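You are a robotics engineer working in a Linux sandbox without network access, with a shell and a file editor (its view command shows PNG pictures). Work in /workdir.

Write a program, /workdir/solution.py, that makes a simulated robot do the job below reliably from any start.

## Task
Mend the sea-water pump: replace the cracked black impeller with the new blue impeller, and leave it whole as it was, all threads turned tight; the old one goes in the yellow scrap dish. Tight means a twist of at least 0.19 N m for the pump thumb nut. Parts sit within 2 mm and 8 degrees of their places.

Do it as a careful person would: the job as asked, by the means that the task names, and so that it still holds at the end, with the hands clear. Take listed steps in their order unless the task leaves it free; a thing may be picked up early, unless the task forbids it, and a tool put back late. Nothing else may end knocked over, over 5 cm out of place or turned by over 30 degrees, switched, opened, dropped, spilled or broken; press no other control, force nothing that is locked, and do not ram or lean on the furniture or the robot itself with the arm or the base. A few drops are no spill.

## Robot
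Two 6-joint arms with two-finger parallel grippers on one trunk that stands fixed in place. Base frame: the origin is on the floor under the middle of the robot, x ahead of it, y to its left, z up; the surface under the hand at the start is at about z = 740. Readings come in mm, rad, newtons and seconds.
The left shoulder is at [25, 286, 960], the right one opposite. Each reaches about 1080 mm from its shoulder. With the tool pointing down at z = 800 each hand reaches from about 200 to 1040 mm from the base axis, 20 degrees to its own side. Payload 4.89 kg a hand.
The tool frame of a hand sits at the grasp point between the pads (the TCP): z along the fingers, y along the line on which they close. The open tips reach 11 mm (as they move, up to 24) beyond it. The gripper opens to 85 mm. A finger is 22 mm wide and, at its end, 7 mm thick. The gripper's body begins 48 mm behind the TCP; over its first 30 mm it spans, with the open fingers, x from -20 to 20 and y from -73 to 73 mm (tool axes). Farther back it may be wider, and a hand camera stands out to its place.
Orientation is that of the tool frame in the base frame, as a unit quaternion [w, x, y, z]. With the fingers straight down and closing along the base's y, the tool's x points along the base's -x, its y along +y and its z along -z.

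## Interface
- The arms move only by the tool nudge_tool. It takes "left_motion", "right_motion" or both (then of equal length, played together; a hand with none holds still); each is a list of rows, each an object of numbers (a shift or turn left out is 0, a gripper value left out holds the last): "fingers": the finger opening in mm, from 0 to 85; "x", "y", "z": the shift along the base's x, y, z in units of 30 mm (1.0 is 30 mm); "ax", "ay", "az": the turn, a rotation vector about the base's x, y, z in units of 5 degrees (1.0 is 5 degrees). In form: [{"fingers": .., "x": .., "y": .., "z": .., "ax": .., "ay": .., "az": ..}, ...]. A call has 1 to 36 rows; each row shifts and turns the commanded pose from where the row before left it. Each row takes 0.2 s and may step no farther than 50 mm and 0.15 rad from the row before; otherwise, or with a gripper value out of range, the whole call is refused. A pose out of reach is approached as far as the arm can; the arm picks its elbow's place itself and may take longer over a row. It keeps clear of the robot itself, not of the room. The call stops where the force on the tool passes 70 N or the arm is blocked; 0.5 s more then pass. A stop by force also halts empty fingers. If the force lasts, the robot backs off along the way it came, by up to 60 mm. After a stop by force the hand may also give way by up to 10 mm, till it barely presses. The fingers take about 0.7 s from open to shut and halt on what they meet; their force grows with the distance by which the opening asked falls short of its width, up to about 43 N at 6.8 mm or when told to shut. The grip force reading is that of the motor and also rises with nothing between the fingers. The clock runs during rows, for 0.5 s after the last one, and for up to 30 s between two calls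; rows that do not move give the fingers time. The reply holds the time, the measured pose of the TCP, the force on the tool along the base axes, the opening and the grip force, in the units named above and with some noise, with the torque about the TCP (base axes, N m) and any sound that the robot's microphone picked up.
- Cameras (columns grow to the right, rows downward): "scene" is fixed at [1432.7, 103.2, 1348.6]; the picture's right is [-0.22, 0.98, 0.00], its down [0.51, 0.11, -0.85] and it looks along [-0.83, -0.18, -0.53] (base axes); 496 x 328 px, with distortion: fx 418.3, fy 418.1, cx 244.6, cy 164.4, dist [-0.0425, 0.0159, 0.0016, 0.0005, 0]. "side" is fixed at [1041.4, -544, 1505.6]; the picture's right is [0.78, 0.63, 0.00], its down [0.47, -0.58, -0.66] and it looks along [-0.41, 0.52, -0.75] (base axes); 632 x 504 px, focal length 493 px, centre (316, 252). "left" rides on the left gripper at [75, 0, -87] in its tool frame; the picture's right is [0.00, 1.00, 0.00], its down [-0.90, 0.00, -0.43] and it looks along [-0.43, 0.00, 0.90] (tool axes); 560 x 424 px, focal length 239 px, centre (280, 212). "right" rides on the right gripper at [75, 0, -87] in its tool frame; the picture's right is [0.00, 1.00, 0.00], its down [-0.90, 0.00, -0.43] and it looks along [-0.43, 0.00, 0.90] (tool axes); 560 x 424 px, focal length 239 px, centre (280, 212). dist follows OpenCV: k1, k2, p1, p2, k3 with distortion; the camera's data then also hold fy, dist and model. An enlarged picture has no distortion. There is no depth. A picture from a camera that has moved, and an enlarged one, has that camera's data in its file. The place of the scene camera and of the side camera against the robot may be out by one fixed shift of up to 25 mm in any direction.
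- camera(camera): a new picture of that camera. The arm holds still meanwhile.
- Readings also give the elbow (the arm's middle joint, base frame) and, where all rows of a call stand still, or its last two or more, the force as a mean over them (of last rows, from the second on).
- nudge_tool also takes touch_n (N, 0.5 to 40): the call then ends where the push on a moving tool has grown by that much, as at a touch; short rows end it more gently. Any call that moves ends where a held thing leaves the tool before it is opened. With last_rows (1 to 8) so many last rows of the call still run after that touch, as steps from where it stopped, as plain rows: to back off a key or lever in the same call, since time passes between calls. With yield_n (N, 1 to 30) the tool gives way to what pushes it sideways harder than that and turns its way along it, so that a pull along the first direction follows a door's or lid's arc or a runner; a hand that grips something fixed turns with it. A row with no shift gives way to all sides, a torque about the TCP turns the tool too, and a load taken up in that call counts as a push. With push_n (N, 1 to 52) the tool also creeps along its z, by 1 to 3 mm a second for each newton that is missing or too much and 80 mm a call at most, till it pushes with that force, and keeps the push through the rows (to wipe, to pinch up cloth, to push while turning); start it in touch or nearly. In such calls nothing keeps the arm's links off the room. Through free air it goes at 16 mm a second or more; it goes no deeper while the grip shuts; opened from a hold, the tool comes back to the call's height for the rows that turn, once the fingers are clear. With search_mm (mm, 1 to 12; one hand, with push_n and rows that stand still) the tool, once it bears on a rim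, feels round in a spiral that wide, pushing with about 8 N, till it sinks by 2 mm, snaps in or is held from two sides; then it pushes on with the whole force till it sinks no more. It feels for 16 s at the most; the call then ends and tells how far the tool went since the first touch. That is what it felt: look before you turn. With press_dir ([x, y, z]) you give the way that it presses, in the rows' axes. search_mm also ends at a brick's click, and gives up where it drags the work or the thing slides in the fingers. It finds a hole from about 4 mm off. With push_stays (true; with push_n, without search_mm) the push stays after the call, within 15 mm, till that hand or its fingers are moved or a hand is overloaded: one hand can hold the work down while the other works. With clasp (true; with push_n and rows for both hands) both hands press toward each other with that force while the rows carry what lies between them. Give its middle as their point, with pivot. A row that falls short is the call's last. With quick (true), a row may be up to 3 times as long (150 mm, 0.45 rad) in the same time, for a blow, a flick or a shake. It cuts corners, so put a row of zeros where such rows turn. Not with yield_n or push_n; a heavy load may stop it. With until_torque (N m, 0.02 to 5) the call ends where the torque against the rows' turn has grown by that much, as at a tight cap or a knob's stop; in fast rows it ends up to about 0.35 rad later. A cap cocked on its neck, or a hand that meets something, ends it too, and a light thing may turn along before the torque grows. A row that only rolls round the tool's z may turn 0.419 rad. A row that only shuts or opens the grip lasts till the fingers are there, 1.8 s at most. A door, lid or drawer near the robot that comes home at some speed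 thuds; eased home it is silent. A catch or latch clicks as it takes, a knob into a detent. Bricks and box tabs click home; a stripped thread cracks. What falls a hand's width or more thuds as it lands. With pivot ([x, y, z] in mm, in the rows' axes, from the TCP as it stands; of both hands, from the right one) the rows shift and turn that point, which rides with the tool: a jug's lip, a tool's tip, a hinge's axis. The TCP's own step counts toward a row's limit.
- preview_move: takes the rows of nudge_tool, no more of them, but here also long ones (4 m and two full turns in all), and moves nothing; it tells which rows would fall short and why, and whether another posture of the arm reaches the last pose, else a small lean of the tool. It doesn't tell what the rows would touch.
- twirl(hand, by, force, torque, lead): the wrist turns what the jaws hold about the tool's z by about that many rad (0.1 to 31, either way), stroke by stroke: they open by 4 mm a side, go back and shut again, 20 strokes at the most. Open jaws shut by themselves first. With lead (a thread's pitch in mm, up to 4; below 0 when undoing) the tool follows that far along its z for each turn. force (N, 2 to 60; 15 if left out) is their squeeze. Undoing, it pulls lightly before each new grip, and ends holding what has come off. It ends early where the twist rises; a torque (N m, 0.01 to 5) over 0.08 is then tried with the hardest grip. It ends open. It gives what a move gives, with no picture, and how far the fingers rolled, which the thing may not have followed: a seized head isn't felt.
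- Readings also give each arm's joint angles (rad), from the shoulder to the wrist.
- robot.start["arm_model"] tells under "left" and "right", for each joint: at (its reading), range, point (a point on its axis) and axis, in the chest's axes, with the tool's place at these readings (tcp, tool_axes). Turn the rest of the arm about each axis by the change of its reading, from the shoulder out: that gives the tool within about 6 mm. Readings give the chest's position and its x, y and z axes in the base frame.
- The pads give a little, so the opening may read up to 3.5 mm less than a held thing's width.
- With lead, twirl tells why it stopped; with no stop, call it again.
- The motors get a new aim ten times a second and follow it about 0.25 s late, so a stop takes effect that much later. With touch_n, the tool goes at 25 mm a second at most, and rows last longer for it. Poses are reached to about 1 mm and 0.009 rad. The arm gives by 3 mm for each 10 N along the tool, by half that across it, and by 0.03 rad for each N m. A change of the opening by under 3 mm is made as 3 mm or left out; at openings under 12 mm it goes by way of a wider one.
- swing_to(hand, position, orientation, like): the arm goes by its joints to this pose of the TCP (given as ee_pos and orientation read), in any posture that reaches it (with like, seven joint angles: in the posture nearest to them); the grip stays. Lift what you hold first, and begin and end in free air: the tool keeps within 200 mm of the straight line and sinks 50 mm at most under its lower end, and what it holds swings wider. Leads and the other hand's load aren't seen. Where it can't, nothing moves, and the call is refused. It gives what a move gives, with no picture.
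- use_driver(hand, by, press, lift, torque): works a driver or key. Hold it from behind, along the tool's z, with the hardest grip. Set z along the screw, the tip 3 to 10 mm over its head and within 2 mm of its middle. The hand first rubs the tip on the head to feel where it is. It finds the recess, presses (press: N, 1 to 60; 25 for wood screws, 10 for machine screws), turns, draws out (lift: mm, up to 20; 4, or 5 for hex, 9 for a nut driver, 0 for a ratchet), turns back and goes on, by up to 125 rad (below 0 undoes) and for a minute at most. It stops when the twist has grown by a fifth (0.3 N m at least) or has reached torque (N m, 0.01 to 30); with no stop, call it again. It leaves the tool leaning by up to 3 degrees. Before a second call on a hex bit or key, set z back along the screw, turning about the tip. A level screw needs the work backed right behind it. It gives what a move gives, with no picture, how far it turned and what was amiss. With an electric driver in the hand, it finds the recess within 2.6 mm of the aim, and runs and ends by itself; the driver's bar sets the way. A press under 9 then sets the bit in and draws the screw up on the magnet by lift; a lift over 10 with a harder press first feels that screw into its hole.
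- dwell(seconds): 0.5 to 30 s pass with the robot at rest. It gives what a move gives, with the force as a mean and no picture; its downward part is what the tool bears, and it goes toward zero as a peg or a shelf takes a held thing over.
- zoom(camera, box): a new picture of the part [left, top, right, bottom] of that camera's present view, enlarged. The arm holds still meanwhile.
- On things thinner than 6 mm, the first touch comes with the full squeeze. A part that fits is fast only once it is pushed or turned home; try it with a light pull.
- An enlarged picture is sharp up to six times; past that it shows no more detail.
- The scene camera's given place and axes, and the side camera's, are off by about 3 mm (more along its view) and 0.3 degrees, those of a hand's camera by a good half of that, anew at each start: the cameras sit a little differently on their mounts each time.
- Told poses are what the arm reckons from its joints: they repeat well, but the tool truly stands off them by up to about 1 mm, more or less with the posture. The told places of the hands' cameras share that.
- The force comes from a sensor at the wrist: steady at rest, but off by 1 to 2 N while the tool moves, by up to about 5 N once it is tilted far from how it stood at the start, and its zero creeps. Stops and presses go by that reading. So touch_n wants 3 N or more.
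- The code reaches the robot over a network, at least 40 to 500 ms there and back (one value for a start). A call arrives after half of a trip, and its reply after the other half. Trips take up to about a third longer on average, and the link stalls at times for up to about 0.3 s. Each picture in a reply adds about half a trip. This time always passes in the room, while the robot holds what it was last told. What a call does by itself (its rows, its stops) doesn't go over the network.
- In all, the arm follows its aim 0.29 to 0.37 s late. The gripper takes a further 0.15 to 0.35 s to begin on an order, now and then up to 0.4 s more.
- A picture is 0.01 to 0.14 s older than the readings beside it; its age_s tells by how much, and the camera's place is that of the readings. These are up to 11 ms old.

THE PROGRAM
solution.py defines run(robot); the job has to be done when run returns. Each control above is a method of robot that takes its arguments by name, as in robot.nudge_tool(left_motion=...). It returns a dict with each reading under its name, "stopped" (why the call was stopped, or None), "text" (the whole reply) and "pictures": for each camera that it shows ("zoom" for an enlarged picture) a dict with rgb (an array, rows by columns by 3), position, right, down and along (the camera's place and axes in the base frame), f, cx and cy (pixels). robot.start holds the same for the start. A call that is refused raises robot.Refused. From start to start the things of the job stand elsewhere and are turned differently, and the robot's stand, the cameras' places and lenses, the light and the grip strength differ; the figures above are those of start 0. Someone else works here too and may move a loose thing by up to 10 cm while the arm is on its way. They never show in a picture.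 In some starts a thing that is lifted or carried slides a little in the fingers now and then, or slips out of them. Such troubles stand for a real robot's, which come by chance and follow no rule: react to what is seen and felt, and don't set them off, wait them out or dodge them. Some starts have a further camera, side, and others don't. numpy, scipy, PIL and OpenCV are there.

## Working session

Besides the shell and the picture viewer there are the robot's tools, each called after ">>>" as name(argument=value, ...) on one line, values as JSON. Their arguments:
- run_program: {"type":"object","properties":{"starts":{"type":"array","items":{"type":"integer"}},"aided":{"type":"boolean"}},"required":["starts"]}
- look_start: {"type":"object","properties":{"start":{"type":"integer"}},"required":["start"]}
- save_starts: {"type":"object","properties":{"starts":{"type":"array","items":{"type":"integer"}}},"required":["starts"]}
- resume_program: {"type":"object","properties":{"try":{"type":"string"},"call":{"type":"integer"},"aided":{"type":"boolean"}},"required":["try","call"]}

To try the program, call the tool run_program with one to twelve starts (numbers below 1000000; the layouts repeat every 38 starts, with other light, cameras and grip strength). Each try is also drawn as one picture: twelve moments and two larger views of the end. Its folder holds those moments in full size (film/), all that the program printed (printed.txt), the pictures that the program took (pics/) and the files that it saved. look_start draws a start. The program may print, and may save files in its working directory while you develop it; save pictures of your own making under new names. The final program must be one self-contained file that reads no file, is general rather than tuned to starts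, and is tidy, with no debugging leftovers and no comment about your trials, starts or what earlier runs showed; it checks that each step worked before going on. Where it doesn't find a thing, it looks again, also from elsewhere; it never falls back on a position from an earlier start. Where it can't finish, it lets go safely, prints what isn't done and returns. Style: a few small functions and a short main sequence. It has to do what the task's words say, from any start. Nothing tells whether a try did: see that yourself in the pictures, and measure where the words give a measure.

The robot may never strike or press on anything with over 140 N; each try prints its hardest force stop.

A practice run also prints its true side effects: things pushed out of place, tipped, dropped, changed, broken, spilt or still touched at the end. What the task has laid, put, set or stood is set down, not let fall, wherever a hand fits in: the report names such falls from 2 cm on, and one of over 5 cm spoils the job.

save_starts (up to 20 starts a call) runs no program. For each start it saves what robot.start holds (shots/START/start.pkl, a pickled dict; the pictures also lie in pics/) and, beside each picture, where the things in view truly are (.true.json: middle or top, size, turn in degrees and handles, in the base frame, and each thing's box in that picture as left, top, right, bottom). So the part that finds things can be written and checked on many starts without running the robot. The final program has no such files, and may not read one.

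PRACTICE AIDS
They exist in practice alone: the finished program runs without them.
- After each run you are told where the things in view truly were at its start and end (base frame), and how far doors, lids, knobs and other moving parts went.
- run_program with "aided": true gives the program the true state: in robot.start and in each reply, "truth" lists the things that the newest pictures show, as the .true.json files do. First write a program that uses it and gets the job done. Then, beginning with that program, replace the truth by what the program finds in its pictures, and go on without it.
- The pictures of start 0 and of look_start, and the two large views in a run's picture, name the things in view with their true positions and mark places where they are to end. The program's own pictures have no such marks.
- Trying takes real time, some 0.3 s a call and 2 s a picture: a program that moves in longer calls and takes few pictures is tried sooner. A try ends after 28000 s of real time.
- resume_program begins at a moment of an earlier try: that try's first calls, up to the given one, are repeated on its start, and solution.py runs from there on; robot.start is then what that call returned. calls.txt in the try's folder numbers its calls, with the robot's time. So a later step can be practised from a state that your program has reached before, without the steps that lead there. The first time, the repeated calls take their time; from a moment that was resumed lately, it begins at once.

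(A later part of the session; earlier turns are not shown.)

>>> run_program(starts=[1,5,12,27,19,13,16,8,9,10,11,14], aided=true)

```text
start 1: the program ran to its end; ended at 833 s after 412 calls; force stops 0; side effects: none; picture: runs/021_start1/film.png
truly, at the start (base frame, mm): new blue impeller middle [608.0, 174.0, 760.0], turned -136.0 degrees; pump chamber middle [795.0, 46.0, 808.0], turned 180.0 degrees; pump cover middle [795.0, 46.0, 830.0], turned 180.0 degrees; pump thumb nut middle [795.0, 16.0, 833.0], turned 180.0 degrees; pump thumb nut middle [829.0, 74.0, 833.0], turned 180.0 degrees; pump thumb nut middle [761.0, 74.0, 833.0], turned 180.0 degrees; yellow scrap dish inside top [495.0, 60.0, 753.0], turned 180.0 degrees; pump leaflet middle [760.0, -224.0, 873.0], turned -175.0 degrees
truly, at the end (base frame, mm): new blue impeller middle [795.0, 55.0, 806.0], turned -180.0 degrees; pump chamber middle [796.0, 46.0, 808.0], turned -180.0 degrees; pump cover middle [795.0, 46.0, 830.0], turned 180.0 degrees; pump thumb nut middle [795.0, 16.0, 833.0], turned 84.0 degrees; pump thumb nut middle [829.0, 74.0, 833.0], turned 81.0 degrees; pump thumb nut middle [761.0, 74.0, 833.0], turned 83.0 degrees; cracked black impeller middle [495.0, 60.0, 764.0], turned -180.0 degrees; yellow scrap dish inside top [495.0, 60.0, 753.0], turned 180.0 degrees; yellow scrap dish middle [495.0, 60.0, 761.0], turned 180.0 degrees
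The pump is mended.

start 5: the program ran to its end; ended at 901 s after 467 calls; force stops 0; side effects: none; picture: runs/021_start5/film.png
truly, at the start (base frame, mm): new blue impeller middle [701.0, 66.0, 760.0], turned -169.0 degrees; pump chamber middle [845.0, -4.0, 808.0], turned 180.0 degrees; pump cover middle [845.0, -4.0, 830.0], turned 180.0 degrees; pump thumb nut middle [845.0, -34.0, 833.0], turned 180.0 degrees; pump thumb nut middle [879.0, 24.0, 833.0], turned 180.0 degrees; pump thumb nut middle [811.0, 24.0, 833.0], turned 180.0 degrees; yellow scrap dish inside top [545.0, 10.0, 753.0], turned 180.0 degrees; yellow scrap dish middle [545.0, 10.0, 761.0], turned 180.0 degrees
truly, at the end (base frame, mm): new blue impeller middle [841.0, 5.0, 806.0], turned 180.0 degrees; pump chamber middle [841.0, -4.0, 808.0], turned 180.0 degrees; pump cover middle [841.0, -3.0, 830.0], turned 180.0 degrees; pump thumb nut middle [842.0, -34.0, 833.0], turned 103.0 degrees; pump thumb nut middle [876.0, 25.0, 833.0], turned 79.0 degrees; pump thumb nut middle [808.0, 25.0, 833.0], turned 80.0 degrees; cracked black impeller middle [544.0, 10.0, 764.0], turned 180.0 degrees; yellow scrap dish inside top [544.0, 11.0, 753.0], turned 180.0 degrees; yellow scrap dish middle [544.0, 11.0, 761.0], turned 180.0 degrees
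The pump is mended.

start 12: the program ran to its end; ended at 937 s after 488 calls; force stops 0; side effects: none; picture: runs/021_start12/film.png
truly, at the start (base frame, mm): new blue impeller middle [741.0, 81.0, 760.0], turned -25.0 degrees; pump chamber middle [895.0, -104.0, 808.0], turned 180.0 degrees; pump cover middle [895.0, -104.0, 830.0], turned 180.0 degrees; pump thumb nut middle [895.0, -134.0, 833.0], turned 180.0 degrees; pump thumb nut middle [929.0, -76.0, 833.0], turned 180.0 degrees; pump thumb nut middle [861.0, -76.0, 833.0], turned 180.0 degrees; yellow scrap dish inside top [595.0, -90.0, 753.0], turned 180.0 degrees; yellow scrap dish middle [595.0, -90.0, 761.0], turned 180.0 degrees; pump leaflet middle [835.0, -374.0, 873.0], turned -176.0 degrees
truly, at the end (base frame, mm): new blue impeller middle [894.0, -93.0, 806.0], turned -9.0 degrees; pump chamber middle [893.0, -102.0, 808.0], turned 171.0 degrees; pump cover middle [892.0, -102.0, 830.0], turned 171.0 degrees; pump thumb nut middle [888.0, -132.0, 833.0], turned 106.0 degrees; pump thumb nut middle [930.0, -79.0, 833.0], turned 46.0 degrees; pump thumb nut middle [864.0, -69.0, 833.0], turned 38.0 degrees; cracked black impeller middle [595.0, -92.0, 764.0], turned 120.0 degrees; yellow scrap dish inside top [595.0, -91.0, 753.0], turned 180.0 degrees; yellow scrap dish middle [595.0, -91.0, 761.0], turned 180.0 degrees
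Trouble: the fingers do not go round the chamber.
The pump is mended.

start 27: the program ran to its end; ended at 1455 s after 630 calls; force stops 0; side effects: none; picture: runs/021_start27/film.png
truly, at the start (base frame, mm): new blue impeller middle [747.0, 14.0, 760.0], turned -112.0 degrees; pump chamber middle [895.0, -104.0, 808.0], turned 180.0 degrees; pump cover middle [895.0, -104.0, 830.0], turned 180.0 degrees; pump thumb nut middle [895.0, -134.0, 833.0], turned 180.0 degrees; pump thumb nut middle [929.0, -76.0, 833.0], turned 180.0 degrees; pump thumb nut middle [861.0, -76.0, 833.0], turned 180.0 degrees; yellow scrap dish inside top [595.0, -90.0, 753.0], turned 180.0 degrees; pump leaflet middle [769.0, -371.0, 873.0], turned -175.0 degrees; yellow scrap dish middle [595.0, -90.0, 761.0], turned 180.0 degrees
truly, at the end (base frame, mm): new blue impeller middle [893.0, -93.0, 806.0], turned 174.0 degrees; pump chamber middle [892.0, -103.0, 808.0], turned 174.0 degrees; pump cover middle [892.0, -102.0, 830.0], turned 174.0 degrees; pump thumb nut middle [889.0, -132.0, 833.0], turned 2.0 degrees; pump thumb nut middle [928.0, -77.0, 833.0], turned 47.0 degrees; pump thumb nut middle [861.0, -70.0, 833.0], turned 64.0 degrees; cracked black impeller middle [595.0, -91.0, 764.0], turned -180.0 degrees; yellow scrap dish inside top [595.0, -90.0, 753.0], turned 180.0 degrees; yellow scrap dish middle [595.0, -90.0, 761.0], turned 180.0 degrees
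Trouble: the thumb nut does not go on.
Trouble: the pump does not slide.
Trouble: the pump does not slide.
Trouble: the pump does not slide.
The pump is mended.

start 19: the program ran to its end; ended at 1205 s after 727 calls; force stops 0; side effects: none; picture: runs/021_start19/film.png
truly, at the start (base frame, mm): new blue impeller middle [711.0, -23.0, 760.0], turned 75.0 degrees; pump chamber middle [895.0, -154.0, 808.0], turned 180.0 degrees; pump cover middle [895.0, -154.0, 830.0], turned -180.0 degrees; pump thumb nut middle [895.0, -184.0, 833.0], turned -180.0 degrees; pump thumb nut middle [929.0, -126.0, 833.0], turned -180.0 degrees; pump thumb nut middle [861.0, -126.0, 833.0], turned -180.0 degrees; yellow scrap dish inside top [595.0, -140.0, 753.0], turned -180.0 degrees; yellow scrap dish middle [595.0, -140.0, 761.0], turned -180.0 degrees; pump leaflet middle [856.0, -421.0, 873.0], turned 176.0 degrees
truly, at the end (base frame, mm): new blue impeller middle [896.0, -150.0, 806.0], turned 55.0 degrees; pump chamber middle [895.0, -159.0, 808.0], turned 175.0 degrees; pump cover middle [629.0, -26.0, 758.0], turned -180.0 degrees; pump thumb nut middle [893.0, -189.0, 833.0], turned 88.0 degrees; pump thumb nut middle [931.0, -133.0, 833.0], turned 71.0 degrees; pump thumb nut middle [864.0, -128.0, 833.0], turned 88.0 degrees; cracked black impeller middle [597.0, -141.0, 764.0], turned 120.0 degrees; yellow scrap dish inside top [596.0, -141.0, 753.0], turned -180.0 degrees; yellow scrap dish middle [596.0, -141.0, 761.0], turned -180.0 degrees; pump pedestal middle [896.0, -150.0, 793.0], turned 175.0 degrees; pump kit board middle [896.0, -121.0, 744.0], turned -180.0 degrees; pump leaflet middle [856.0, -421.0, 873.0],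 turned 176.0 degrees
Trouble: the fingers do not go round the chamber.
Trouble: the cover does not go on.
Trouble: the pump does not slide.
Trouble: the pump does not slide.
Trouble: the pump does not slide.
Trouble: the pump does not slide.
Trouble: the pump does not slide.
Trouble: the pump does not slide.
Not done: put the pump back, see that the old impeller is in the dish.

start 13: the program ran to its end; ended at 1368 s after 624 calls; force stops 0; side effects: none; picture: runs/021_start13/film.png
truly, at the start (base frame, mm): new blue impeller middle [620.0, 59.0, 760.0], turned -73.0 degrees; pump chamber middle [845.0, -54.0, 808.0], turned 180.0 degrees; pump cover middle [845.0, -54.0, 830.0], turned 180.0 degrees; pump thumb nut middle [845.0, -84.0, 833.0], turned 180.0 degrees; pump thumb nut middle [879.0, -26.0, 833.0], turned 180.0 degrees; pump thumb nut middle [811.0, -26.0, 833.0], turned 180.0 degrees; yellow scrap dish inside top [545.0, -40.0, 753.0], turned 180.0 degrees; yellow scrap dish middle [545.0, -40.0, 761.0], turned 180.0 degrees; pump leaflet middle [822.0, -305.0, 873.0], turned 178.0 degrees; pump pedestal middle [845.0, -45.0, 793.0], turned 180.0 degrees; pump kit board middle [845.0, -20.0, 744.0], turned 180.0 degrees
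truly, at the end (base frame, mm): new blue impeller middle [843.0, -44.0, 806.0], turned -62.0 degrees; pump chamber middle [842.0, -53.0, 808.0], turned 178.0 degrees; pump cover middle [842.0, -53.0, 830.0], turned 178.0 degrees; pump thumb nut middle [841.0, -82.0, 833.0], turned 13.0 degrees; pump thumb nut middle [877.0, -25.0, 833.0], turned 26.0 degrees; pump thumb nut middle [810.0, -23.0, 833.0], turned 41.0 degrees; cracked black impeller middle [546.0, -42.0, 764.0], turned 120.0 degrees; yellow scrap dish inside top [545.0, -41.0, 753.0], turned 180.0 degrees; yellow scrap dish middle [545.0, -41.0, 761.0], turned 180.0 degrees
Trouble: a part slipped out of the fingers.
Trouble: the thumb nut does not go on.
Trouble: the pump does not slide.
Trouble: the pump does not slide.
Trouble: the pump does not slide.
The pump is mended.

start 16: the program ran to its end; ended at 1466 s after 627 calls; force stops 0; side effects: none; picture: runs/021_start16/film.png
truly, at the start (base frame, mm): new blue impeller middle [690.0, 51.0, 760.0], turned -69.0 degrees; pump chamber middle [845.0, -54.0, 808.0], turned 180.0 degrees; pump cover middle [845.0, -54.0, 830.0], turned 180.0 degrees; pump thumb nut middle [845.0, -84.0, 833.0], turned 180.0 degrees; pump thumb nut middle [879.0, -26.0, 833.0], turned 180.0 degrees; pump thumb nut middle [811.0, -26.0, 833.0], turned 180.0 degrees; yellow scrap dish inside top [545.0, -40.0, 753.0], turned 180.0 degrees; yellow scrap dish middle [545.0, -40.0, 761.0], turned 180.0 degrees
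truly, at the end (base frame, mm): new blue impeller middle [843.0, -43.0, 806.0], turned -63.0 degrees; pump chamber middle [842.0, -53.0, 808.0], turned 178.0 degrees; pump cover middle [842.0, -53.0, 830.0], turned 178.0 degrees; pump thumb nut middle [841.0, -82.0, 833.0], turned 41.0 degrees; pump thumb nut middle [877.0, -25.0, 833.0], turned -2.0 degrees; pump thumb nut middle [810.0, -23.0, 833.0], turned 9.0 degrees; cracked black impeller middle [544.0, -41.0, 764.0], turned 120.0 degrees; yellow scrap dish inside top [545.0, -40.0, 753.0], turned 180.0 degrees; yellow scrap dish middle [545.0, -40.0, 761.0], turned 180.0 degrees
Trouble: a part slipped out of the fingers.
Trouble: the new impeller has slid in the fingers.
Trouble: the thumb nut does not go on.
Trouble: the pump does not slide.
Trouble: the pump does not slide.
Trouble: the pump does not slide.
The pump is mended.

start 8: the program ran to its end; ended at 905 s after 404 calls; force stops 0; side effects: none; picture: runs/021_start8/film.png
truly, at the start (base frame, mm): new blue impeller middle [678.0, 110.0, 760.0], turned 165.0 degrees; pump chamber middle [845.0, 46.0, 808.0], turned 180.0 degrees; pump cover middle [845.0, 46.0, 830.0], turned 180.0 degrees; pump thumb nut middle [845.0, 16.0, 833.0], turned 180.0 degrees; pump thumb nut middle [879.0, 74.0, 833.0], turned 180.0 degrees; pump thumb nut middle [811.0, 74.0, 833.0], turned 180.0 degrees; yellow scrap dish inside top [545.0, 60.0, 753.0], turned 180.0 degrees; pump leaflet middle [731.0, -229.0, 873.0], turned -174.0 degrees; yellow scrap dish middle [545.0, 60.0, 761.0], turned 180.0 degrees
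truly, at the end (base frame, mm): new blue impeller middle [844.0, 55.0, 806.0], turned -180.0 degrees; pump chamber middle [844.0, 46.0, 808.0], turned -180.0 degrees; pump cover middle [625.0, 167.0, 758.0], turned 180.0 degrees; pump thumb nut middle [844.0, 16.0, 833.0], turned 105.0 degrees; pump thumb nut middle [878.0, 74.0, 833.0], turned 106.0 degrees; pump thumb nut middle [810.0, 74.0, 833.0], turned 106.0 degrees; cracked black impeller middle [545.0, 60.0, 764.0], turned -120.0 degrees; yellow scrap dish inside top [544.0, 60.0, 753.0], turned 180.0 degrees; yellow scrap dish middle [544.0, 60.0, 761.0], turned 180.0 degrees
Trouble: a part slipped out of the fingers.
The pump is mended.

start 9: the program ran to its end; ended at 106 s after 42 calls; force stops 0; side effects: pm nut2 is still touched; picture: runs/021_start9/film.png
truly, at the start (base frame, mm): new blue impeller middle [660.0, 90.0, 760.0], turned -72.0 degrees; pump chamber middle [795.0, -4.0, 808.0], turned 180.0 degrees; pump cover middle [795.0, -4.0, 830.0], turned 180.0 degrees; pump thumb nut middle [795.0, -34.0, 833.0], turned 180.0 degrees; pump thumb nut middle [829.0, 24.0, 833.0], turned 180.0 degrees; pump thumb nut middle [761.0, 24.0, 833.0], turned 180.0 degrees; yellow scrap dish inside top [495.0, 10.0, 753.0], turned 180.0 degrees; pump leaflet middle [761.0, -273.0, 873.0], turned -174.0 degrees; yellow scrap dish middle [495.0, 10.0, 761.0], turned 180.0 degrees; pump pedestal middle [795.0, 5.0, 793.0], turned 180.0 degrees; pump kit board middle [795.0, 30.0, 744.0], turned 180.0 degrees
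truly, at the end (base frame, mm): new blue impeller middle [660.0, 90.0, 760.0], turned -72.0 degrees; pump chamber middle [795.0, -4.0, 808.0], turned -180.0 degrees; pump cover middle [795.0, -4.0, 830.0], turned 180.0 degrees; pump thumb nut middle [795.0, -34.0, 833.0], turned -180.0 degrees; pump thumb nut middle [829.0, 24.0, 833.0], turned -180.0 degrees; pump thumb nut middle [765.0, 132.0, 792.0], turned 119.0 degrees; yellow scrap dish inside top [495.0, 10.0, 753.0], turned 180.0 degrees; pump kit board middle [795.0, 30.0, 744.0], turned 180.0 degrees; pump pedestal middle [795.0, 5.0, 793.0], turned 180.0 degrees; yellow scrap dish middle [495.0, 10.0, 761.0], turned 180.0 degrees; pump leaflet middle [761.0, -273.0, 873.0], turned -174.0 degrees; blue mailer right front ear middle [498.0, 229.0, 525.0], turned to -0.0 degrees (shut 90.0, open 0.0)
truly, parts that move: blue mailer right front ear turns from 90 (shut) to 0 (open) degrees: -0 at the start, -0 to -0 on the way, -0 at the end
                    ~~~~~~~~~~~~~~~~~~~~~^^^^^^^^^^^^^^^^^^^^^^^^^^^^^^^^^^^^^^^^^^^^
  File "solution.py", line 962, in g
    s.tr(r); return r
    ~~~~^^^
  File "solution.py", line 949, in tr
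    old=_S['truth'].setdefault(t['name'],[]); key=(*map(int,t['centre']),int(t['yaw']),int(t['tilt']))
                                                                             ~^^^^^^^
KeyError: 'yaw'

start 10: the program ran to its end; ended at 929 s after 443 calls; force stops 0; side effects: none; picture: runs/021_start10/film.png
truly, at the start (base frame, mm): new blue impeller middle [587.0, 4.0, 760.0], turned 167.0 degrees; pump chamber middle [795.0, -104.0, 808.0], turned 180.0 degrees; pump cover middle [795.0, -104.0, 830.0], turned 180.0 degrees; pump thumb nut middle [795.0, -134.0, 833.0], turned 180.0 degrees; pump thumb nut middle [829.0, -76.0, 833.0], turned 180.0 degrees; pump thumb nut middle [761.0, -76.0, 833.0], turned 180.0 degrees; yellow scrap dish inside top [495.0, -90.0, 753.0], turned 180.0 degrees; pump leaflet middle [716.0, -377.0, 873.0], turned 179.0 degrees; yellow scrap dish middle [495.0, -90.0, 761.0], turned 180.0 degrees; pump pedestal middle [795.0, -95.0, 793.0], turned 180.0 degrees; pump kit board middle [795.0, -70.0, 744.0], turned 180.0 degrees
truly, at the end (base frame, mm): new blue impeller middle [795.0, -94.0, 806.0], turned 180.0 degrees; pump chamber middle [795.0, -103.0, 808.0], turned 180.0 degrees; pump cover middle [795.0, -104.0, 830.0], turned 180.0 degrees; pump thumb nut middle [795.0, -133.0, 833.0], turned 43.0 degrees; pump thumb nut middle [829.0, -75.0, 833.0], turned 88.0 degrees; pump thumb nut middle [761.0, -75.0, 833.0], turned 33.0 degrees; cracked black impeller middle [494.0, -89.0, 764.0], turned 180.0 degrees; yellow scrap dish inside top [495.0, -89.0, 753.0], turned 180.0 degrees; yellow scrap dish middle [495.0, -89.0, 761.0], turned 180.0 degrees
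Trouble: the new impeller does not go on.
The pump is mended.

start 11: the program ran to its end; ended at 288 s after 127 calls; force stops 0; side effects: none; picture: runs/021_start11/film.png
truly, at the start (base frame, mm): new blue impeller middle [672.0, 220.0, 760.0], turned -136.0 degrees; pump chamber middle [795.0, 46.0, 808.0], turned 180.0 degrees; pump cover middle [795.0, 46.0, 830.0], turned 180.0 degrees; pump thumb nut middle [795.0, 16.0, 833.0], turned 180.0 degrees; pump thumb nut middle [829.0, 74.0, 833.0], turned 180.0 degrees; pump thumb nut middle [761.0, 74.0, 833.0], turned 180.0 degrees; yellow scrap dish inside top [495.0, 60.0, 753.0], turned 180.0 degrees; pump leaflet middle [809.0, -213.0, 873.0], turned -179.0 degrees; yellow scrap dish middle [495.0, 60.0, 761.0], turned 180.0 degrees
truly, at the end (base frame, mm): new blue impeller middle [672.0, 220.0, 760.0], turned -136.0 degrees; pump chamber middle [795.0, 45.0, 808.0], turned -180.0 degrees; pump cover middle [795.0, 45.0, 830.0], turned 180.0 degrees; pump thumb nut middle [766.0, 181.0, 756.0], turned 117.0 degrees; pump thumb nut middle [719.0, 168.0, 756.0], turned 115.0 degrees; pump thumb nut middle [839.0, 168.0, 756.0], turned 114.0 degrees; yellow scrap dish inside top [495.0, 60.0, 753.0], turned 180.0 degrees; yellow scrap dish middle [495.0, 60.0, 761.0], turned 180.0 degrees; pump pedestal middle [795.0, 55.0, 793.0], turned -180.0 degrees; pump kit board middle [795.0, 80.0, 744.0], turned 180.0 degrees
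Trouble: there is no room to lay down the cover.
Trouble: there is no room to lay down the cover.
Trouble: there is no room to lay down the cover.
Trouble: there is no room to lay down the cover.
Trouble: there is no room to lay down the cover.
Trouble: there is no room to lay down the cover.
Not done: take off the cover, take off the chamber, scrap the old impeller, put on the new impeller, put on the chamber, put on the cover, put on the thumb nut, put on the thumb nut, put on the thumb nut, tighten the thumb nut, tighten the thumb nut, tighten the thumb nut, put the pump back, see that the old impeller is in the dish.

start 14: the program ran to its end; ended at 847 s after 411 calls; force stops 0; side effects: none; picture: runs/021_start14/film.png
truly, at the start (base frame, mm): new blue impeller middle [644.0, -1.0, 760.0], turned 158.0 degrees; pump chamber middle [795.0, -104.0, 808.0], turned 180.0 degrees; pump cover middle [795.0, -104.0, 830.0], turned -180.0 degrees; pump thumb nut middle [795.0, -134.0, 833.0], turned -180.0 degrees; pump thumb nut middle [829.0, -76.0, 833.0], turned -180.0 degrees; pump thumb nut middle [761.0, -76.0, 833.0], turned -180.0 degrees; yellow scrap dish inside top [495.0, -90.0, 753.0], turned -180.0 degrees; yellow scrap dish middle [495.0, -90.0, 761.0], turned -180.0 degrees; pump leaflet middle [837.0, -371.0, 873.0], turned -175.0 degrees
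truly, at the end (base frame, mm): new blue impeller middle [795.0, -94.0, 806.0], turned -180.0 degrees; pump chamber middle [794.0, -104.0, 808.0], turned -180.0 degrees; pump cover middle [794.0, -103.0, 830.0], turned -180.0 degrees; pump thumb nut middle [795.0, -133.0, 833.0], turned 54.0 degrees; pump thumb nut middle [828.0, -75.0, 833.0], turned 39.0 degrees; pump thumb nut middle [761.0, -75.0, 833.0], turned 41.0 degrees; cracked black impeller middle [494.0, -88.0, 764.0], turned -180.0 degrees; yellow scrap dish inside top [495.0, -89.0, 753.0], turned 180.0 degrees; yellow scrap dish middle [495.0, -89.0, 761.0], turned 180.0 degrees
The pump is mended.
```

```bash
cd /workdir && for s in 13 16 8; do echo == $s; grep -n -B6 -A14 "left the tool" runs/021_start$s/log.txt | sed 's/  */ /g' | cut -c1-150 | grep -v "^[0-9]*- [0-9]* [0-9.]* [<>] \(lift_off\|find\)"; done
```

```text
== 13
731- 289 660.0 < best_hold <647.4 108.9 776.5 y35.6> 
732- 290 662.8 . r 5 [35] [647.2, 109.0, 889.9] y36.7 F[0.3, 0.0, 0.6] T0.01 w35.3 g0.1 e[-0.2,0.1,-0.1] s4 
733- 291 664.2 . r 2 [35] [647.3, 109.2, 806.3] y36.6 F[0.3, 0.7, 0.7] T0.01 w35.3 g0.1 e[-0.1,0.3,-0.2] s42 
734- 292 666.7 . r 7 {'touch_n': 6} [646.6, 108.9, 775.9] y35.5 F[0.1, 0.0, 0.4] T0.0 w35.3 g0.0 e[-0.8,-0.0,-0.6] s4 
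735- 293 668.5 . r 1 [17] [646.7, 108.9, 776.2] y35.5 F[0.2, 0.0, 0.5] T0.02 w24.5 g35.7 e[-0.7,-0.0,-0.3] s0 
736- 293 668.5 < grasp None 
737: 294 670.1 . r 5 [646.6, 108.7, 861.6] y35.6 F[0.1, 0.0, -0.2] T0.0 w15.7 g0.0 STOP the held thing left the tool; the comman 
738- 294 670.1 Trouble: a part slipped out of the fingers.
739- 295 671.7 . r 1 [35] [646.8, 108.8, 861.7] y35.5 F[0.0, 0.0, -0.2] T0.0 w35.7 g0.0 e[0.2,0.1,0.1] s0 
740- 296 673.1 . r 2 [646.6, 108.8, 889.9] y35.5 F[-0.3, 0.2, 0.2] T0.01 w35.7 g0.1 e[0.0,0.1,-0.1] s14 
741- 296 673.1 > put_on thumb nut1
744- 297 676.3 . r 6 [85] [850.9, -47.2, 889.9] y-0.2 F[-0.4, 0.3, 0.4] T0.01 w84.7 g0.0 e[-0.4,0.0,-0.1] s43 
745- 298 676.3 match pump r 20 (<831.4 -47.2 749.0 y0.4> 0.93) 0.3s
748- 299 676.3 match thumb nut r 6 (None 0.00) 0.2s
750- 299 676.3 > pick_up thumb nut1
== 16
258- 112 331.9 TRUE pump thumb nut (865, -25, 861, -101, 0)
259- 113 333.3 . r 1 [864.9, -25.3, 890.8] y177.3 F[0.1, 0.0, 0.2] T0.01 w25.0 g0.1 e[0.6,-0.3,0.8] s9 
260- 113 333.3 TRUE pump thumb nut (865, -26, 840, -104, 0)
261- 113 333.3 < pick_up None held <-0.2 0.2 -28.5 y0.0 t0.6>
262- 113 333.3 > lay_aside
263- 113 333.3 > set_down <701.6 111.5 749.0 y0.1>
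264: 114 334.6 . r 16 [864.9, -25.3, 890.7] y171.7 F[-0.2, -0.3, -0.7] T0.0 w16.6 g0.0 STOP the held thing left the tool; the comman 
265- 114 334.6 TRUE pump thumb nut (751, 108, 756, 78, 0)
266- 114 334.6 TRUE pump thumb nut (784, 70, 756, 78, 0)
267- 114 334.6 Trouble: a part slipped out of the fingers.
268- 115 336.4 . r 1 [35] [865.0, -25.4, 890.8] y171.7 F[-0.1, -0.5, -0.7] T-0.01 w34.9 g0.1 e[0.1,-0.1,0.1] s0 
269- 115 336.4 > take_off thumb nut2
270- 115 336.4 > free_spot thumb nut2
271- 116 340.2 . r 13 [85] [700.3, -14.7, 1030.0] y-0.1 F[-0.4, -0.3, -0.4] T0.03 w85.1 g0.1 e[-0.3,-0.2,0.0] s43 
272- 117 340.2 < free_spot <701.6 111.5 749.0 y0.1> 
273- 117 340.2 > pick_up thumb nut2
276- 118 343.4 . r 5 [85] [850.3, -44.3, 890.0] y-0.1 F[0.1, -0.1, 0.2] T0.0 w85.1 g0.0 e[-0.3,0.2,0.0] s41 
277- 119 343.4 match pump r 20 (<830.9 -44.5 749.0 y0.1> 0.92) 0.3s
== 8
560- 219 480.5 < best_hold <624.9 176.3 782.0 y-0.0> 
561- 220 484.2 . l 1 [33] [624.7, 176.2, 890.2] y-0.0 F[-0.1, -0.5, -0.8] T0.02 w32.8 g0.0 e[-0.2,-0.1,0.2] s20 
562- 221 485.6 . l 2 [33] [624.0, 176.0, 812.3] y-0.0 F[-0.2, -0.2, -0.5] T0.01 w32.8 g0.2 e[-0.9,-0.3,0.3] s39 
563- 222 487.9 . l 7 {'touch_n': 6} [626.1, 176.4, 782.0] y-0.0 F[0.9, -0.3, 0.3] T0.03 w32.8 g0.1 e[1.2,0.1,-0.0] s4 
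564- 223 490.4 . l 1 [13] [625.9, 176.3, 781.9] y-0.0 F[0.9, -0.7, 0.3] T0.03 w20.9 g28.2 e[1.0,-0.0,-0.1] s0 
565- 223 490.4 < grasp None 
566: 224 492.0 . l 5 [625.8, 176.4, 875.6] y0.0 F[0.1, -0.3, -0.9] T0.02 w12.4 g0.1 STOP the held thing left the tool; the comman 
567- 224 492.0 Trouble: a part slipped out of the fingers.
568- 225 493.6 . l 1 [33] [625.9, 176.6, 875.9] y-0.0 F[-0.1, -0.1, -0.9] T0.02 w33.1 g0.1 e[0.1,0.2,0.3] s0 
569- 226 494.7 . l 1 [625.7, 176.6, 890.4] y-0.0 F[0.1, 0.3, -0.8] T0.01 w33.1 g0.0 e[-0.1,0.2,0.4] s14 
570- 226 494.7 > put_on cover
573- 227 496.9 . l 6 [85] [863.3, 53.3, 890.2] y0.0 F[0.1, -0.2, -0.7] T0.01 w85.1 g0.0 e[0.0,-0.1,0.2] s45 
574- 228 496.9 match pump r 20 (<843.4 53.4 749.0 y-179.9> 0.98) 0.4s
577- 229 496.9 match cover r 6 (<844.1 53.9 816.0 y0.1> 0.51) 0.6s
579- 229 496.9 < put_on None 
580- 229 496.9 > attempt put_on thumb nut2
```

```bash
cd /workdir && for s in 13 12; do echo == $s; grep -A42 "> slide_pump" runs/021_start$s/log.txt | sed 's/  */ /g' | grep -vE "> find|< find |TRUE pump (thumb|cov|cham|leaf)|TRUE (new|yel|cra)|< find_pump" | cut -c1-140 | head -62; done
```

```text
== 13
 14 23.1 > slide_pump [831.3 -46.11]
 15 25.9 . r 4 [70] [826.9, -35.8, 890.1] y60.7 F[0.4, -0.2, 0.0] T0.01 w70.3 g0.2 e[0.3,0.2,0.1] s37 
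 16 28.7 . r 9 {'touch_n': 8} [827.2, -36.1, 848.3] y60.5 F[0.0, 0.2, 0.8] T-0.01 w70.3 g0.1 e[0.6,-0.1,-0.7] s5 
 17 34.7 . r 1 [50] [827.0, -36.0, 848.7] y60.5 F[-2.3, 0.6, 2.6] T0.23 w61.9 g45.3 e[0.4,-0.0,-0.3] s0 
 18 37.1 . r 7 [813.6, -37.5, 848.5] y60.4 F[23.6, -1.3, -2.6] T0.26 w61.9 g45.7 e[7.0,-1.5,-0.5] s3 
 18 37.1 TRUE pump pedestal (833, -46, 793, -180, 0)
 19 38.7 . r 3 [813.6, -37.5, 848.5] y60.3 F[3.8, -0.3, -1.2] T0.07 w61.9 g45.8 e[-0.0,0.0,-0.5] s2 
 20 40.8 . r 1 [70] [813.6, -37.5, 848.6] y60.3 F[0.5, 0.1, 0.2] T0.0 w70.7 g0.1 e[-0.0,0.0,-0.4] s0 
 21 42.1 . r 1 [813.8, -37.2, 889.7] y60.3 F[0.0, 0.1, -0.2] T-0.01 w70.7 g0.0 e[0.2,0.3,-0.3] s41 
 22 43.9 . r 4 [85] [850.4, -47.1, 890.0] y0.0 F[-0.2, 0.7, 0.4] T-0.01 w85.0 g0.0 e[-0.9,0.5,0.0] s39 
 23 43.9 match pump r 20 (<832.0 -46.3 749.0 y0.4> 0.86) 0.4s
 23 43.9 < slide_pump None pump <832.0 -46.3 749.0 y0.4>
 23 43.9 < pull_within_reach None 
 23 43.9 > attempt take_off thumb nut0
 23 43.9 > take_off thumb nut0
 23 43.9 > free_spot thumb nut0
 24 46.9 . r 5 [85] [701.4, -16.2, 1029.1] y0.0 F[0.2, 0.7, 0.0] T-0.01 w85.0 g0.1 e[-0.6,0.1,-0.9] s41 
 25 46.9 < free_spot <580.0 106.7 749.0 y0.4> 
 25 46.9 > pick_up thumb nut0
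 25 46.9 > lift_off_seat thumb nut0
 26 49.5 . r 5 [85] [851.2, -45.8, 889.3] y0.1 F[-0.5, -0.5, 0.6] T-0.01 w85.0 g0.0 e[-0.8,0.5,-0.7] s41 
 27 49.5 match pump r 20 (<832.1 -46.6 749.0 y0.3> 0.84) 0.3s
 28 49.5 match thumb nut r 6 (<798.5 -27.4 825.9 y0.8> 0.96) 0.2s
 28 49.5 < lift_off_seat -0.10 
 28 49.5 > unscrew thumb nut0 -0.10
 28 49.5 > go_round_nut <798.2 -27.3 859.0 y-141.1>
 29 54.0 . r 9 [31] [797.2, -27.1, 889.1] y-141.1 F[0.6, -0.4, -0.2] T-0.01 w31.5 g0.1 e[-1.0,0.2,-0.9] s29 
 30 55.2 . r 1 [31] [798.0, -26.5, 878.0] y-141.1 F[0.2, 0.0, 0.6] T0.0 w31.5 g0.2 e[-0.2,0.8,-1.0] s11 
 31 57.2 . r 5 {'touch_n': 6} [797.5, -27.4, 859.1] y-141.1 F[0.0, -0.4, 0.2] T0.01 w31.5 g0.1 e[-0.7,-0.1,0.1] s4 
 32 62.0 . r 16 [17] [797.5, -26.6, 860.3] y179.1 F[2.2, 2.4, -2.7] T-0.02 w24.5 g43.2 e[-0.7,0.7,-1.1] s2 
 33 66.8 . r 16 [31] [797.8, -28.1, 859.6] y-141.0 F[0.1, -0.2, 0.2] T0.0 w31.1 g0.2 e[-0.4,-0.8,0.6] s2 
--
 463 1027.5 > slide_pump [844.3 -46.11]
 464 1030.3 . r 4 [70] [812.8, -38.0, 890.1] y60.9 F[0.2, 0.2, 0.4] T0.01 w70.0 g0.0 e[-0.1,-0.1,0.1] s39 
 465 1033.1 . r 9 {'touch_n': 8} [813.0, -37.7, 849.0] y60.8 F[-0.1, 0.6, 0.9] T0.0 w70.0 g0.1 e[0.1,0.2,0.0] s5 
 466 1039.1 . r 1 [50] [813.2, -37.9, 849.3] y60.7 F[2.4, -0.2, 2.2] T0.02 w61.6 g45.3 e[0.3,0.0,0.3] s0 
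 467 1041.5 . r 7 [823.2, -33.0, 848.4] y60.5 F[-29.9, -0.7, 4.8] T-0.23 w61.6 g45.9 e[-10.3,2.1,-0.6] s3 
 467 1041.5 TRUE pump pedestal (840, -44, 793, 178, 0)
 468 1043.3 . r 4 [823.1, -33.0, 848.4] y60.5 F[2.2, 0.7, 1.1] T-0.13 w61.6 g45.3 e[-0.1,-0.0,-0.6] s3 
 469 1044.9 . r 1 [70] [822.9, -33.3, 848.9] y60.7 F[-0.6, 0.4, 0.2] T-0.01 w70.7 g0.1 e[-0.3,-0.3,-0.1] s0 
 470 1046.2 . r 1 [822.7, -33.5, 889.4] y60.7 F[0.0, 0.1, 0.0] T0.0 w70.7 g0.0 e[-0.5,-0.5,-0.6] s41 
 471 1048.0 . r 4 [85] [859.6, -43.3, 890.3] y0.5 F[-0.5, 0.3, -0.3] T-0.01 w85.0 g0.1 e[-1.0,0.1,0.3] s39 
 472 1048.0 match pump r 20 (<839.3 -44.8 749.0 y178.5> 0.86) 0.3s
 473 1050.7 . r 4 [70] [821.5, -34.8, 889.9] y59.2 F[-0.5, 0.3, 0.3] T0.01 w70.3 g0.0 e[-0.4,-0.7,-0.1] s40 
 474 1053.7 . r 9 {'touch_n': 8} [821.5, -34.4, 848.2] y59.2 F[-0.3, 0.1, 1.0] T0.01 w70.3 g0.0 e[-0.4,-0.3,-0.8] s5 
 475 1059.7 . r 1 [50] [821.9, -34.6, 848.3] y59.0 F[0.3, -0.3, 2.0] T0.04 w61.6 g45.7 e[0.0,-0.5,-0.7] s0 
 476 1061.7 . r 5 [823.1, -34.0, 848.0] y59.1 F[-33.0, 1.5, 5.2] T-0.08 w61.6 g45.4 e[-10.6,3.2,-1.0] s2 
 477 1063.5 . r 4 [823.0, -34.0, 847.9] y59.2 F[0.7, 1.4, 2.1] T0.1 w61.6 g45.4 e[-0.1,0.0,-1.1] s3 
 478 1065.1 . r 1 [70] [822.9, -34.0, 847.8] y59.1 F[0.0, 0.5, 0.9] T0.0 w70.7 g0.1 e[-0.2,0.0,-1.2] s0 
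 479 1066.3 . r 1 [822.8, -34.0, 888.9] y59.1 F[-0.5, 0.5, 0.3] T0.0 w70.7 g0.0 e[-0.3,0.0,-1.1] s41 
 480 1068.2 . r 4 [85] [859.7, -44.8, 890.0] y0.3 F[-0.3, 0.4, 0.0] T0.0 w85.0 g0.1 e[-0.6,-0.1,0.0] s39 
 481 1068.2 match pump r 20 (<840.1 -44.7 749.0 y178.2> 0.86) 0.3s
 482 1070.8 . r 4 [70] [822.7, -34.2, 889.2] y58.8 F[0.1, 0.0, 0.1] T0.02 w70.3 g0.2 e[-0.1,-0.2,-0.8] s39 
 483 1073.7 . r 9 {'touch_n': 8} [822.9, -33.8, 847.9] y58.7 F[-0.4, 0.3, 0.8] T0.02 w70.3 g0.1 e[0.1,0.2,-1.1] s5 
 484 1079.7 . r 1 [50] [822.9, -33.9, 848.0] y58.6 F[-0.5, 0.4, 0.4] T-0.19 w61.6 g45.8 e[0.1,0.1,-1.0] s0 
 485 1081.5 . r 4 [823.3, -33.8, 847.7] y58.8 F[-30.5, 4.8, 4.6] T-0.03 w61.6 g46.1 e[-10.3,3.7,-1.3] s3 
 486 1083.3 . r 4 [823.2, -33.8, 847.6] y58.7 F[-0.5, 0.7, 1.5] T0.09 w61.6 g46.3 e[-0.1,-0.0,-1.4] s3 
 487 1084.9 . r 1 [70] [823.4, -34.0, 847.5] y58.7 F[-0.5, 0.8, 0.3] T0.01 w70.3 g0.0 e[0.1,-0.2,-1.5] s0 
 488 1086.1 . r 1 [823.0, -34.0, 888.4] y58.7 F[0.0, 0.8, 0.2] T0.0 w70.3 g0.1 e[-0.3,-0.2,-1.6] s41 
 489 1088.0 . r 4 [85] [860.2, -45.0, 889.0] y0.3 F[-0.6, 0.1, -0.1] T0.01 w85.0 g0.0 e[-0.5,-0.3,-1.0] s39 
 490 1088.0 match pump r 20 (<840.3 -44.4 749.0 y178.2> 0.86) 0.3s
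--
== 12
 30 35.4 > slide_pump [853.87 -95.68]
 31 37.6 . r 4 [70] [876.6, -85.7, 889.9] y60.5 F[0.5, 0.0, -0.1] T0.01 w70.4 g0.1 e[-0.1,-0.2,-0.1] s37 
 32 40.1 . r 9 {'touch_n': 8} [876.6, -85.8, 848.1] y60.4 F[0.4, -0.4, 0.2] T-0.01 w70.4 g0.1 e[-0.1,-0.3,-0.9] s5 
 33 45.9 . r 1 [50] [876.5, -85.8, 848.3] y60.4 F[-1.1, -0.6, 2.6] T0.17 w62.0 g37.0 e[-0.2,-0.3,-0.7] s0 
 34 49.9 . r 16 [835.3, -87.8, 848.2] y60.5 F[25.7, -1.6, -2.7] T0.19 w62.0 g37.9 e[6.1,-2.3,-0.8] s3 
 34 49.9 TRUE pump pedestal (855, -96, 793, 179, 0)
 35 51.3 . r 3 [835.4, -87.8, 848.3] y60.5 F[2.3, 0.7, 0.6] T0.16 w62.0 g37.7 e[0.1,0.0,-0.7] s2 
 36 52.7 . r 1 [70] [834.6, -88.1, 848.4] y60.0 F[0.2, 0.0, -0.3] T0.0 w70.8 g0.0 e[-0.7,-0.3,-0.6] s0 
 37 53.7 . r 1 [834.2, -88.4, 888.8] y60.0 F[-0.4, -0.2, -0.8] T0.0 w70.8 g0.0 e[-1.1,-0.6,-1.2] s41 
 38 55.4 . r 4 [85] [870.8, -98.2, 888.7] y0.3 F[-0.8, 0.2, 0.3] T0.0 w84.7 g0.0 e[-1.5,0.1,-1.3] s38 
 39 55.4 match pump r 20 (<854.6 -96.7 749.0 y179.1> 0.85) 0.2s
 39 55.4 < slide_pump None pump <854.6 -96.7 749.0 y-0.9>
 39 55.4 < pull_within_reach None 
 39 55.4 > attempt take_off thumb nut0
 39 55.4 > take_off thumb nut0
 39 55.4 > free_spot thumb nut0
 40 57.5 . r 5 [85] [723.6, -67.0, 1028.8] y0.5 F[0.4, -0.6, -0.5] T-0.02 w84.7 g0.0 e[-1.0,-0.3,-1.2] s41 
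 41 57.5 < free_spot <815.6 20.3 749.0 y-0.9> 
 41 57.5 > pick_up thumb nut0
 41 57.5 > lift_off_seat thumb nut0
 42 59.4 . r 5 [85] [873.0, -97.2, 889.7] y0.3 F[0.0, -0.2, 0.1] T-0.01 w84.7 g0.1 e[-1.6,-0.5,-0.3] s41 
 43 59.4 match pump r 20 (<854.4 -96.9 749.0 y179.1> 0.85) 0.2s
 44 59.4 match thumb nut r 6 (<821.0 -76.8 826.5 y13.5> 0.89) 0.1s
 44 59.4 < lift_off_seat 0.52 
 44 59.4 > unscrew thumb nut0 0.52
 44 59.4 > go_round_nut <820.9 -76.9 859.0 y-144.9>
 45 62.7 . r 9 [31] [820.1, -76.8, 889.6] y-144.7 F[0.4, 0.2, -0.1] T0.0 w31.2 g0.0 e[-0.8,0.1,-0.4] s29 
 46 63.6 . r 1 [31] [819.9, -77.1, 878.2] y-144.7 F[-0.1, -0.1, -0.3] T0.0 w31.2 g0.0 e[-1.0,-0.2,-0.8] s11 
 47 65.4 . r 5 {'touch_n': 6} [821.2, -77.6, 859.4] y-144.7 F[0.5, -0.6, 0.0] T0.01 w31.2 g0.0 e[0.3,-0.7,0.4] s4 
 48 70.0 . r 16 [17] [820.7, -76.1, 860.3] y175.2 F[-1.2, 2.1, -2.2] T-0.01 w24.9 g37.1 e[-0.2,0.8,-1.1] s2 
 49 74.4 . r 16 [31] [821.2, -77.0, 859.5] y-144.7 F[-0.2, 0.2, -0.6] T-0.01 w31.7 g0.0 e[0.3,-0.1,0.5] s2 
--
 448 870.8 > slide_pump [894.37 -95.68]
 449 872.8 . r 4 [70] [836.7, -87.8, 890.2] y59.6 F[0.0, -0.6, -0.4] T-0.01 w70.4 g0.1 e[-0.0,-0.1,0.2] s39 
 450 875.4 . r 9 {'touch_n': 8} [836.4, -87.9, 849.0] y59.5 F[0.1, -0.7, -0.1] T0.01 w70.4 g0.0 e[-0.3,-0.2,-0.0] s5 
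 451 881.1 . r 1 [50] [836.1, -87.7, 849.1] y59.5 F[-2.9, 0.3, 1.4] T0.16 w61.2 g37.5 e[-0.6,-0.0,0.1] s0 
 451 881.1 TRUE pump pedestal (854, -98, 793, 179, 0)
 452 885.1 . r 16 [873.5, -81.2, 848.4] y59.6 F[-34.3, 2.0, 3.6] T-0.03 w61.2 g38.0 e[-10.3,3.6,-0.6] s3 
 452 885.1 TRUE pump pedestal (888, -96, 793, 173, 0)
 453 886.7 . r 4 [873.4, -81.2, 848.4] y59.6 F[1.1, 1.4, 0.5] T0.05 w61.2 g37.5 e[-0.1,0.0,-0.6] s3 
 454 888.1 . r 1 [70] [872.6, -80.4, 848.7] y59.6 F[-0.3, -0.7, -0.8] T0.01 w70.0 g0.1 e[-0.9,0.8,-0.3] s0 
 455 889.1 . r 1 [872.3, -80.6, 889.1] y59.6 F[-0.6, -0.2, -0.6] T-0.01 w70.0 g0.1 e[-1.2,0.6,-0.9] s41 
 456 890.8 . r 4 [85] [908.1, -91.0, 889.2] y0.3 F[-0.7, -0.1, 0.3] T0.0 w85.1 g0.1 e[-2.0,-0.1,-0.8] s38 
 457 890.8 match pump r 20 (<888.0 -96.3 749.0 y173.2> 0.85) 0.3s
 458 892.2 . r 1 [85] [907.2, -95.8, 889.8] y0.3 F[0.3, 0.0, -0.7] T-0.01 w85.1 g0.0 e[-0.8,0.5,-0.2] s6 
 459 892.2 match pump r 20 (<888.2 -96.5 749.0 y173.2> 0.86) 0.3s
 460 894.4 . r 4 [70] [871.1, -84.3, 890.4] y53.6 F[0.4, 0.0, -0.3] T0.01 w70.0 g0.0 e[-0.7,-0.1,0.4] s38 
 461 897.0 . r 9 {'touch_n': 8} [871.2, -84.2, 848.3] y53.6 F[-0.2, -0.2, -0.2] T0.01 w70.0 g0.0 e[-0.6,0.0,-0.7] s5 
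 462 902.8 . r 1 [50] [871.2, -84.2, 848.5] y53.6 F[0.6, -0.2, -0.9] T-0.16 w61.2 g37.8 e[-0.6,0.0,-0.5] s0 
 463 904.5 . r 5 [878.0, -80.3, 848.1] y53.3 F[-20.7, 1.8, 1.3] T-0.22 w61.2 g37.8 e[-7.0,2.3,-0.9] s3 
 463 904.5 TRUE pump pedestal (894, -93, 793, 171, 0)
 464 906.3 . r 3 [877.9, -80.4, 848.0] y53.4 F[4.4, 2.0, -1.1] T-0.08 w61.2 g37.8 e[-0.1,-0.1,-1.0] s2 
 465 908.5 . r 1 [70] [877.8, -80.4, 847.9] y53.4 F[-0.6, -0.2, -0.3] T-0.01 w70.0 g0.1 e[-0.2,-0.1,-1.1] s0 
 466 909.5 . r 1 [876.8, -79.7, 889.0] y53.9 F[-0.1, -0.1, -0.7] T-0.01 w70.0 g0.0 e[-1.2,0.6,-1.0] s41 
 467 911.1 . r 4 [85] [908.1, -91.5, 888.3] y0.5 F[0.1, -0.6, -0.4] T0.01 w85.1 g0.0 e[-6.0,1.1,-1.7] s38 ['right hand out of reach, approac
 468 911.1 match pump r 20 (<893.6 -94.0 749.0 y171.2> 0.85) 0.3s
 468 911.1 < slide_pump None pump <893.6 -94.0 749.0 y-8.8>
```

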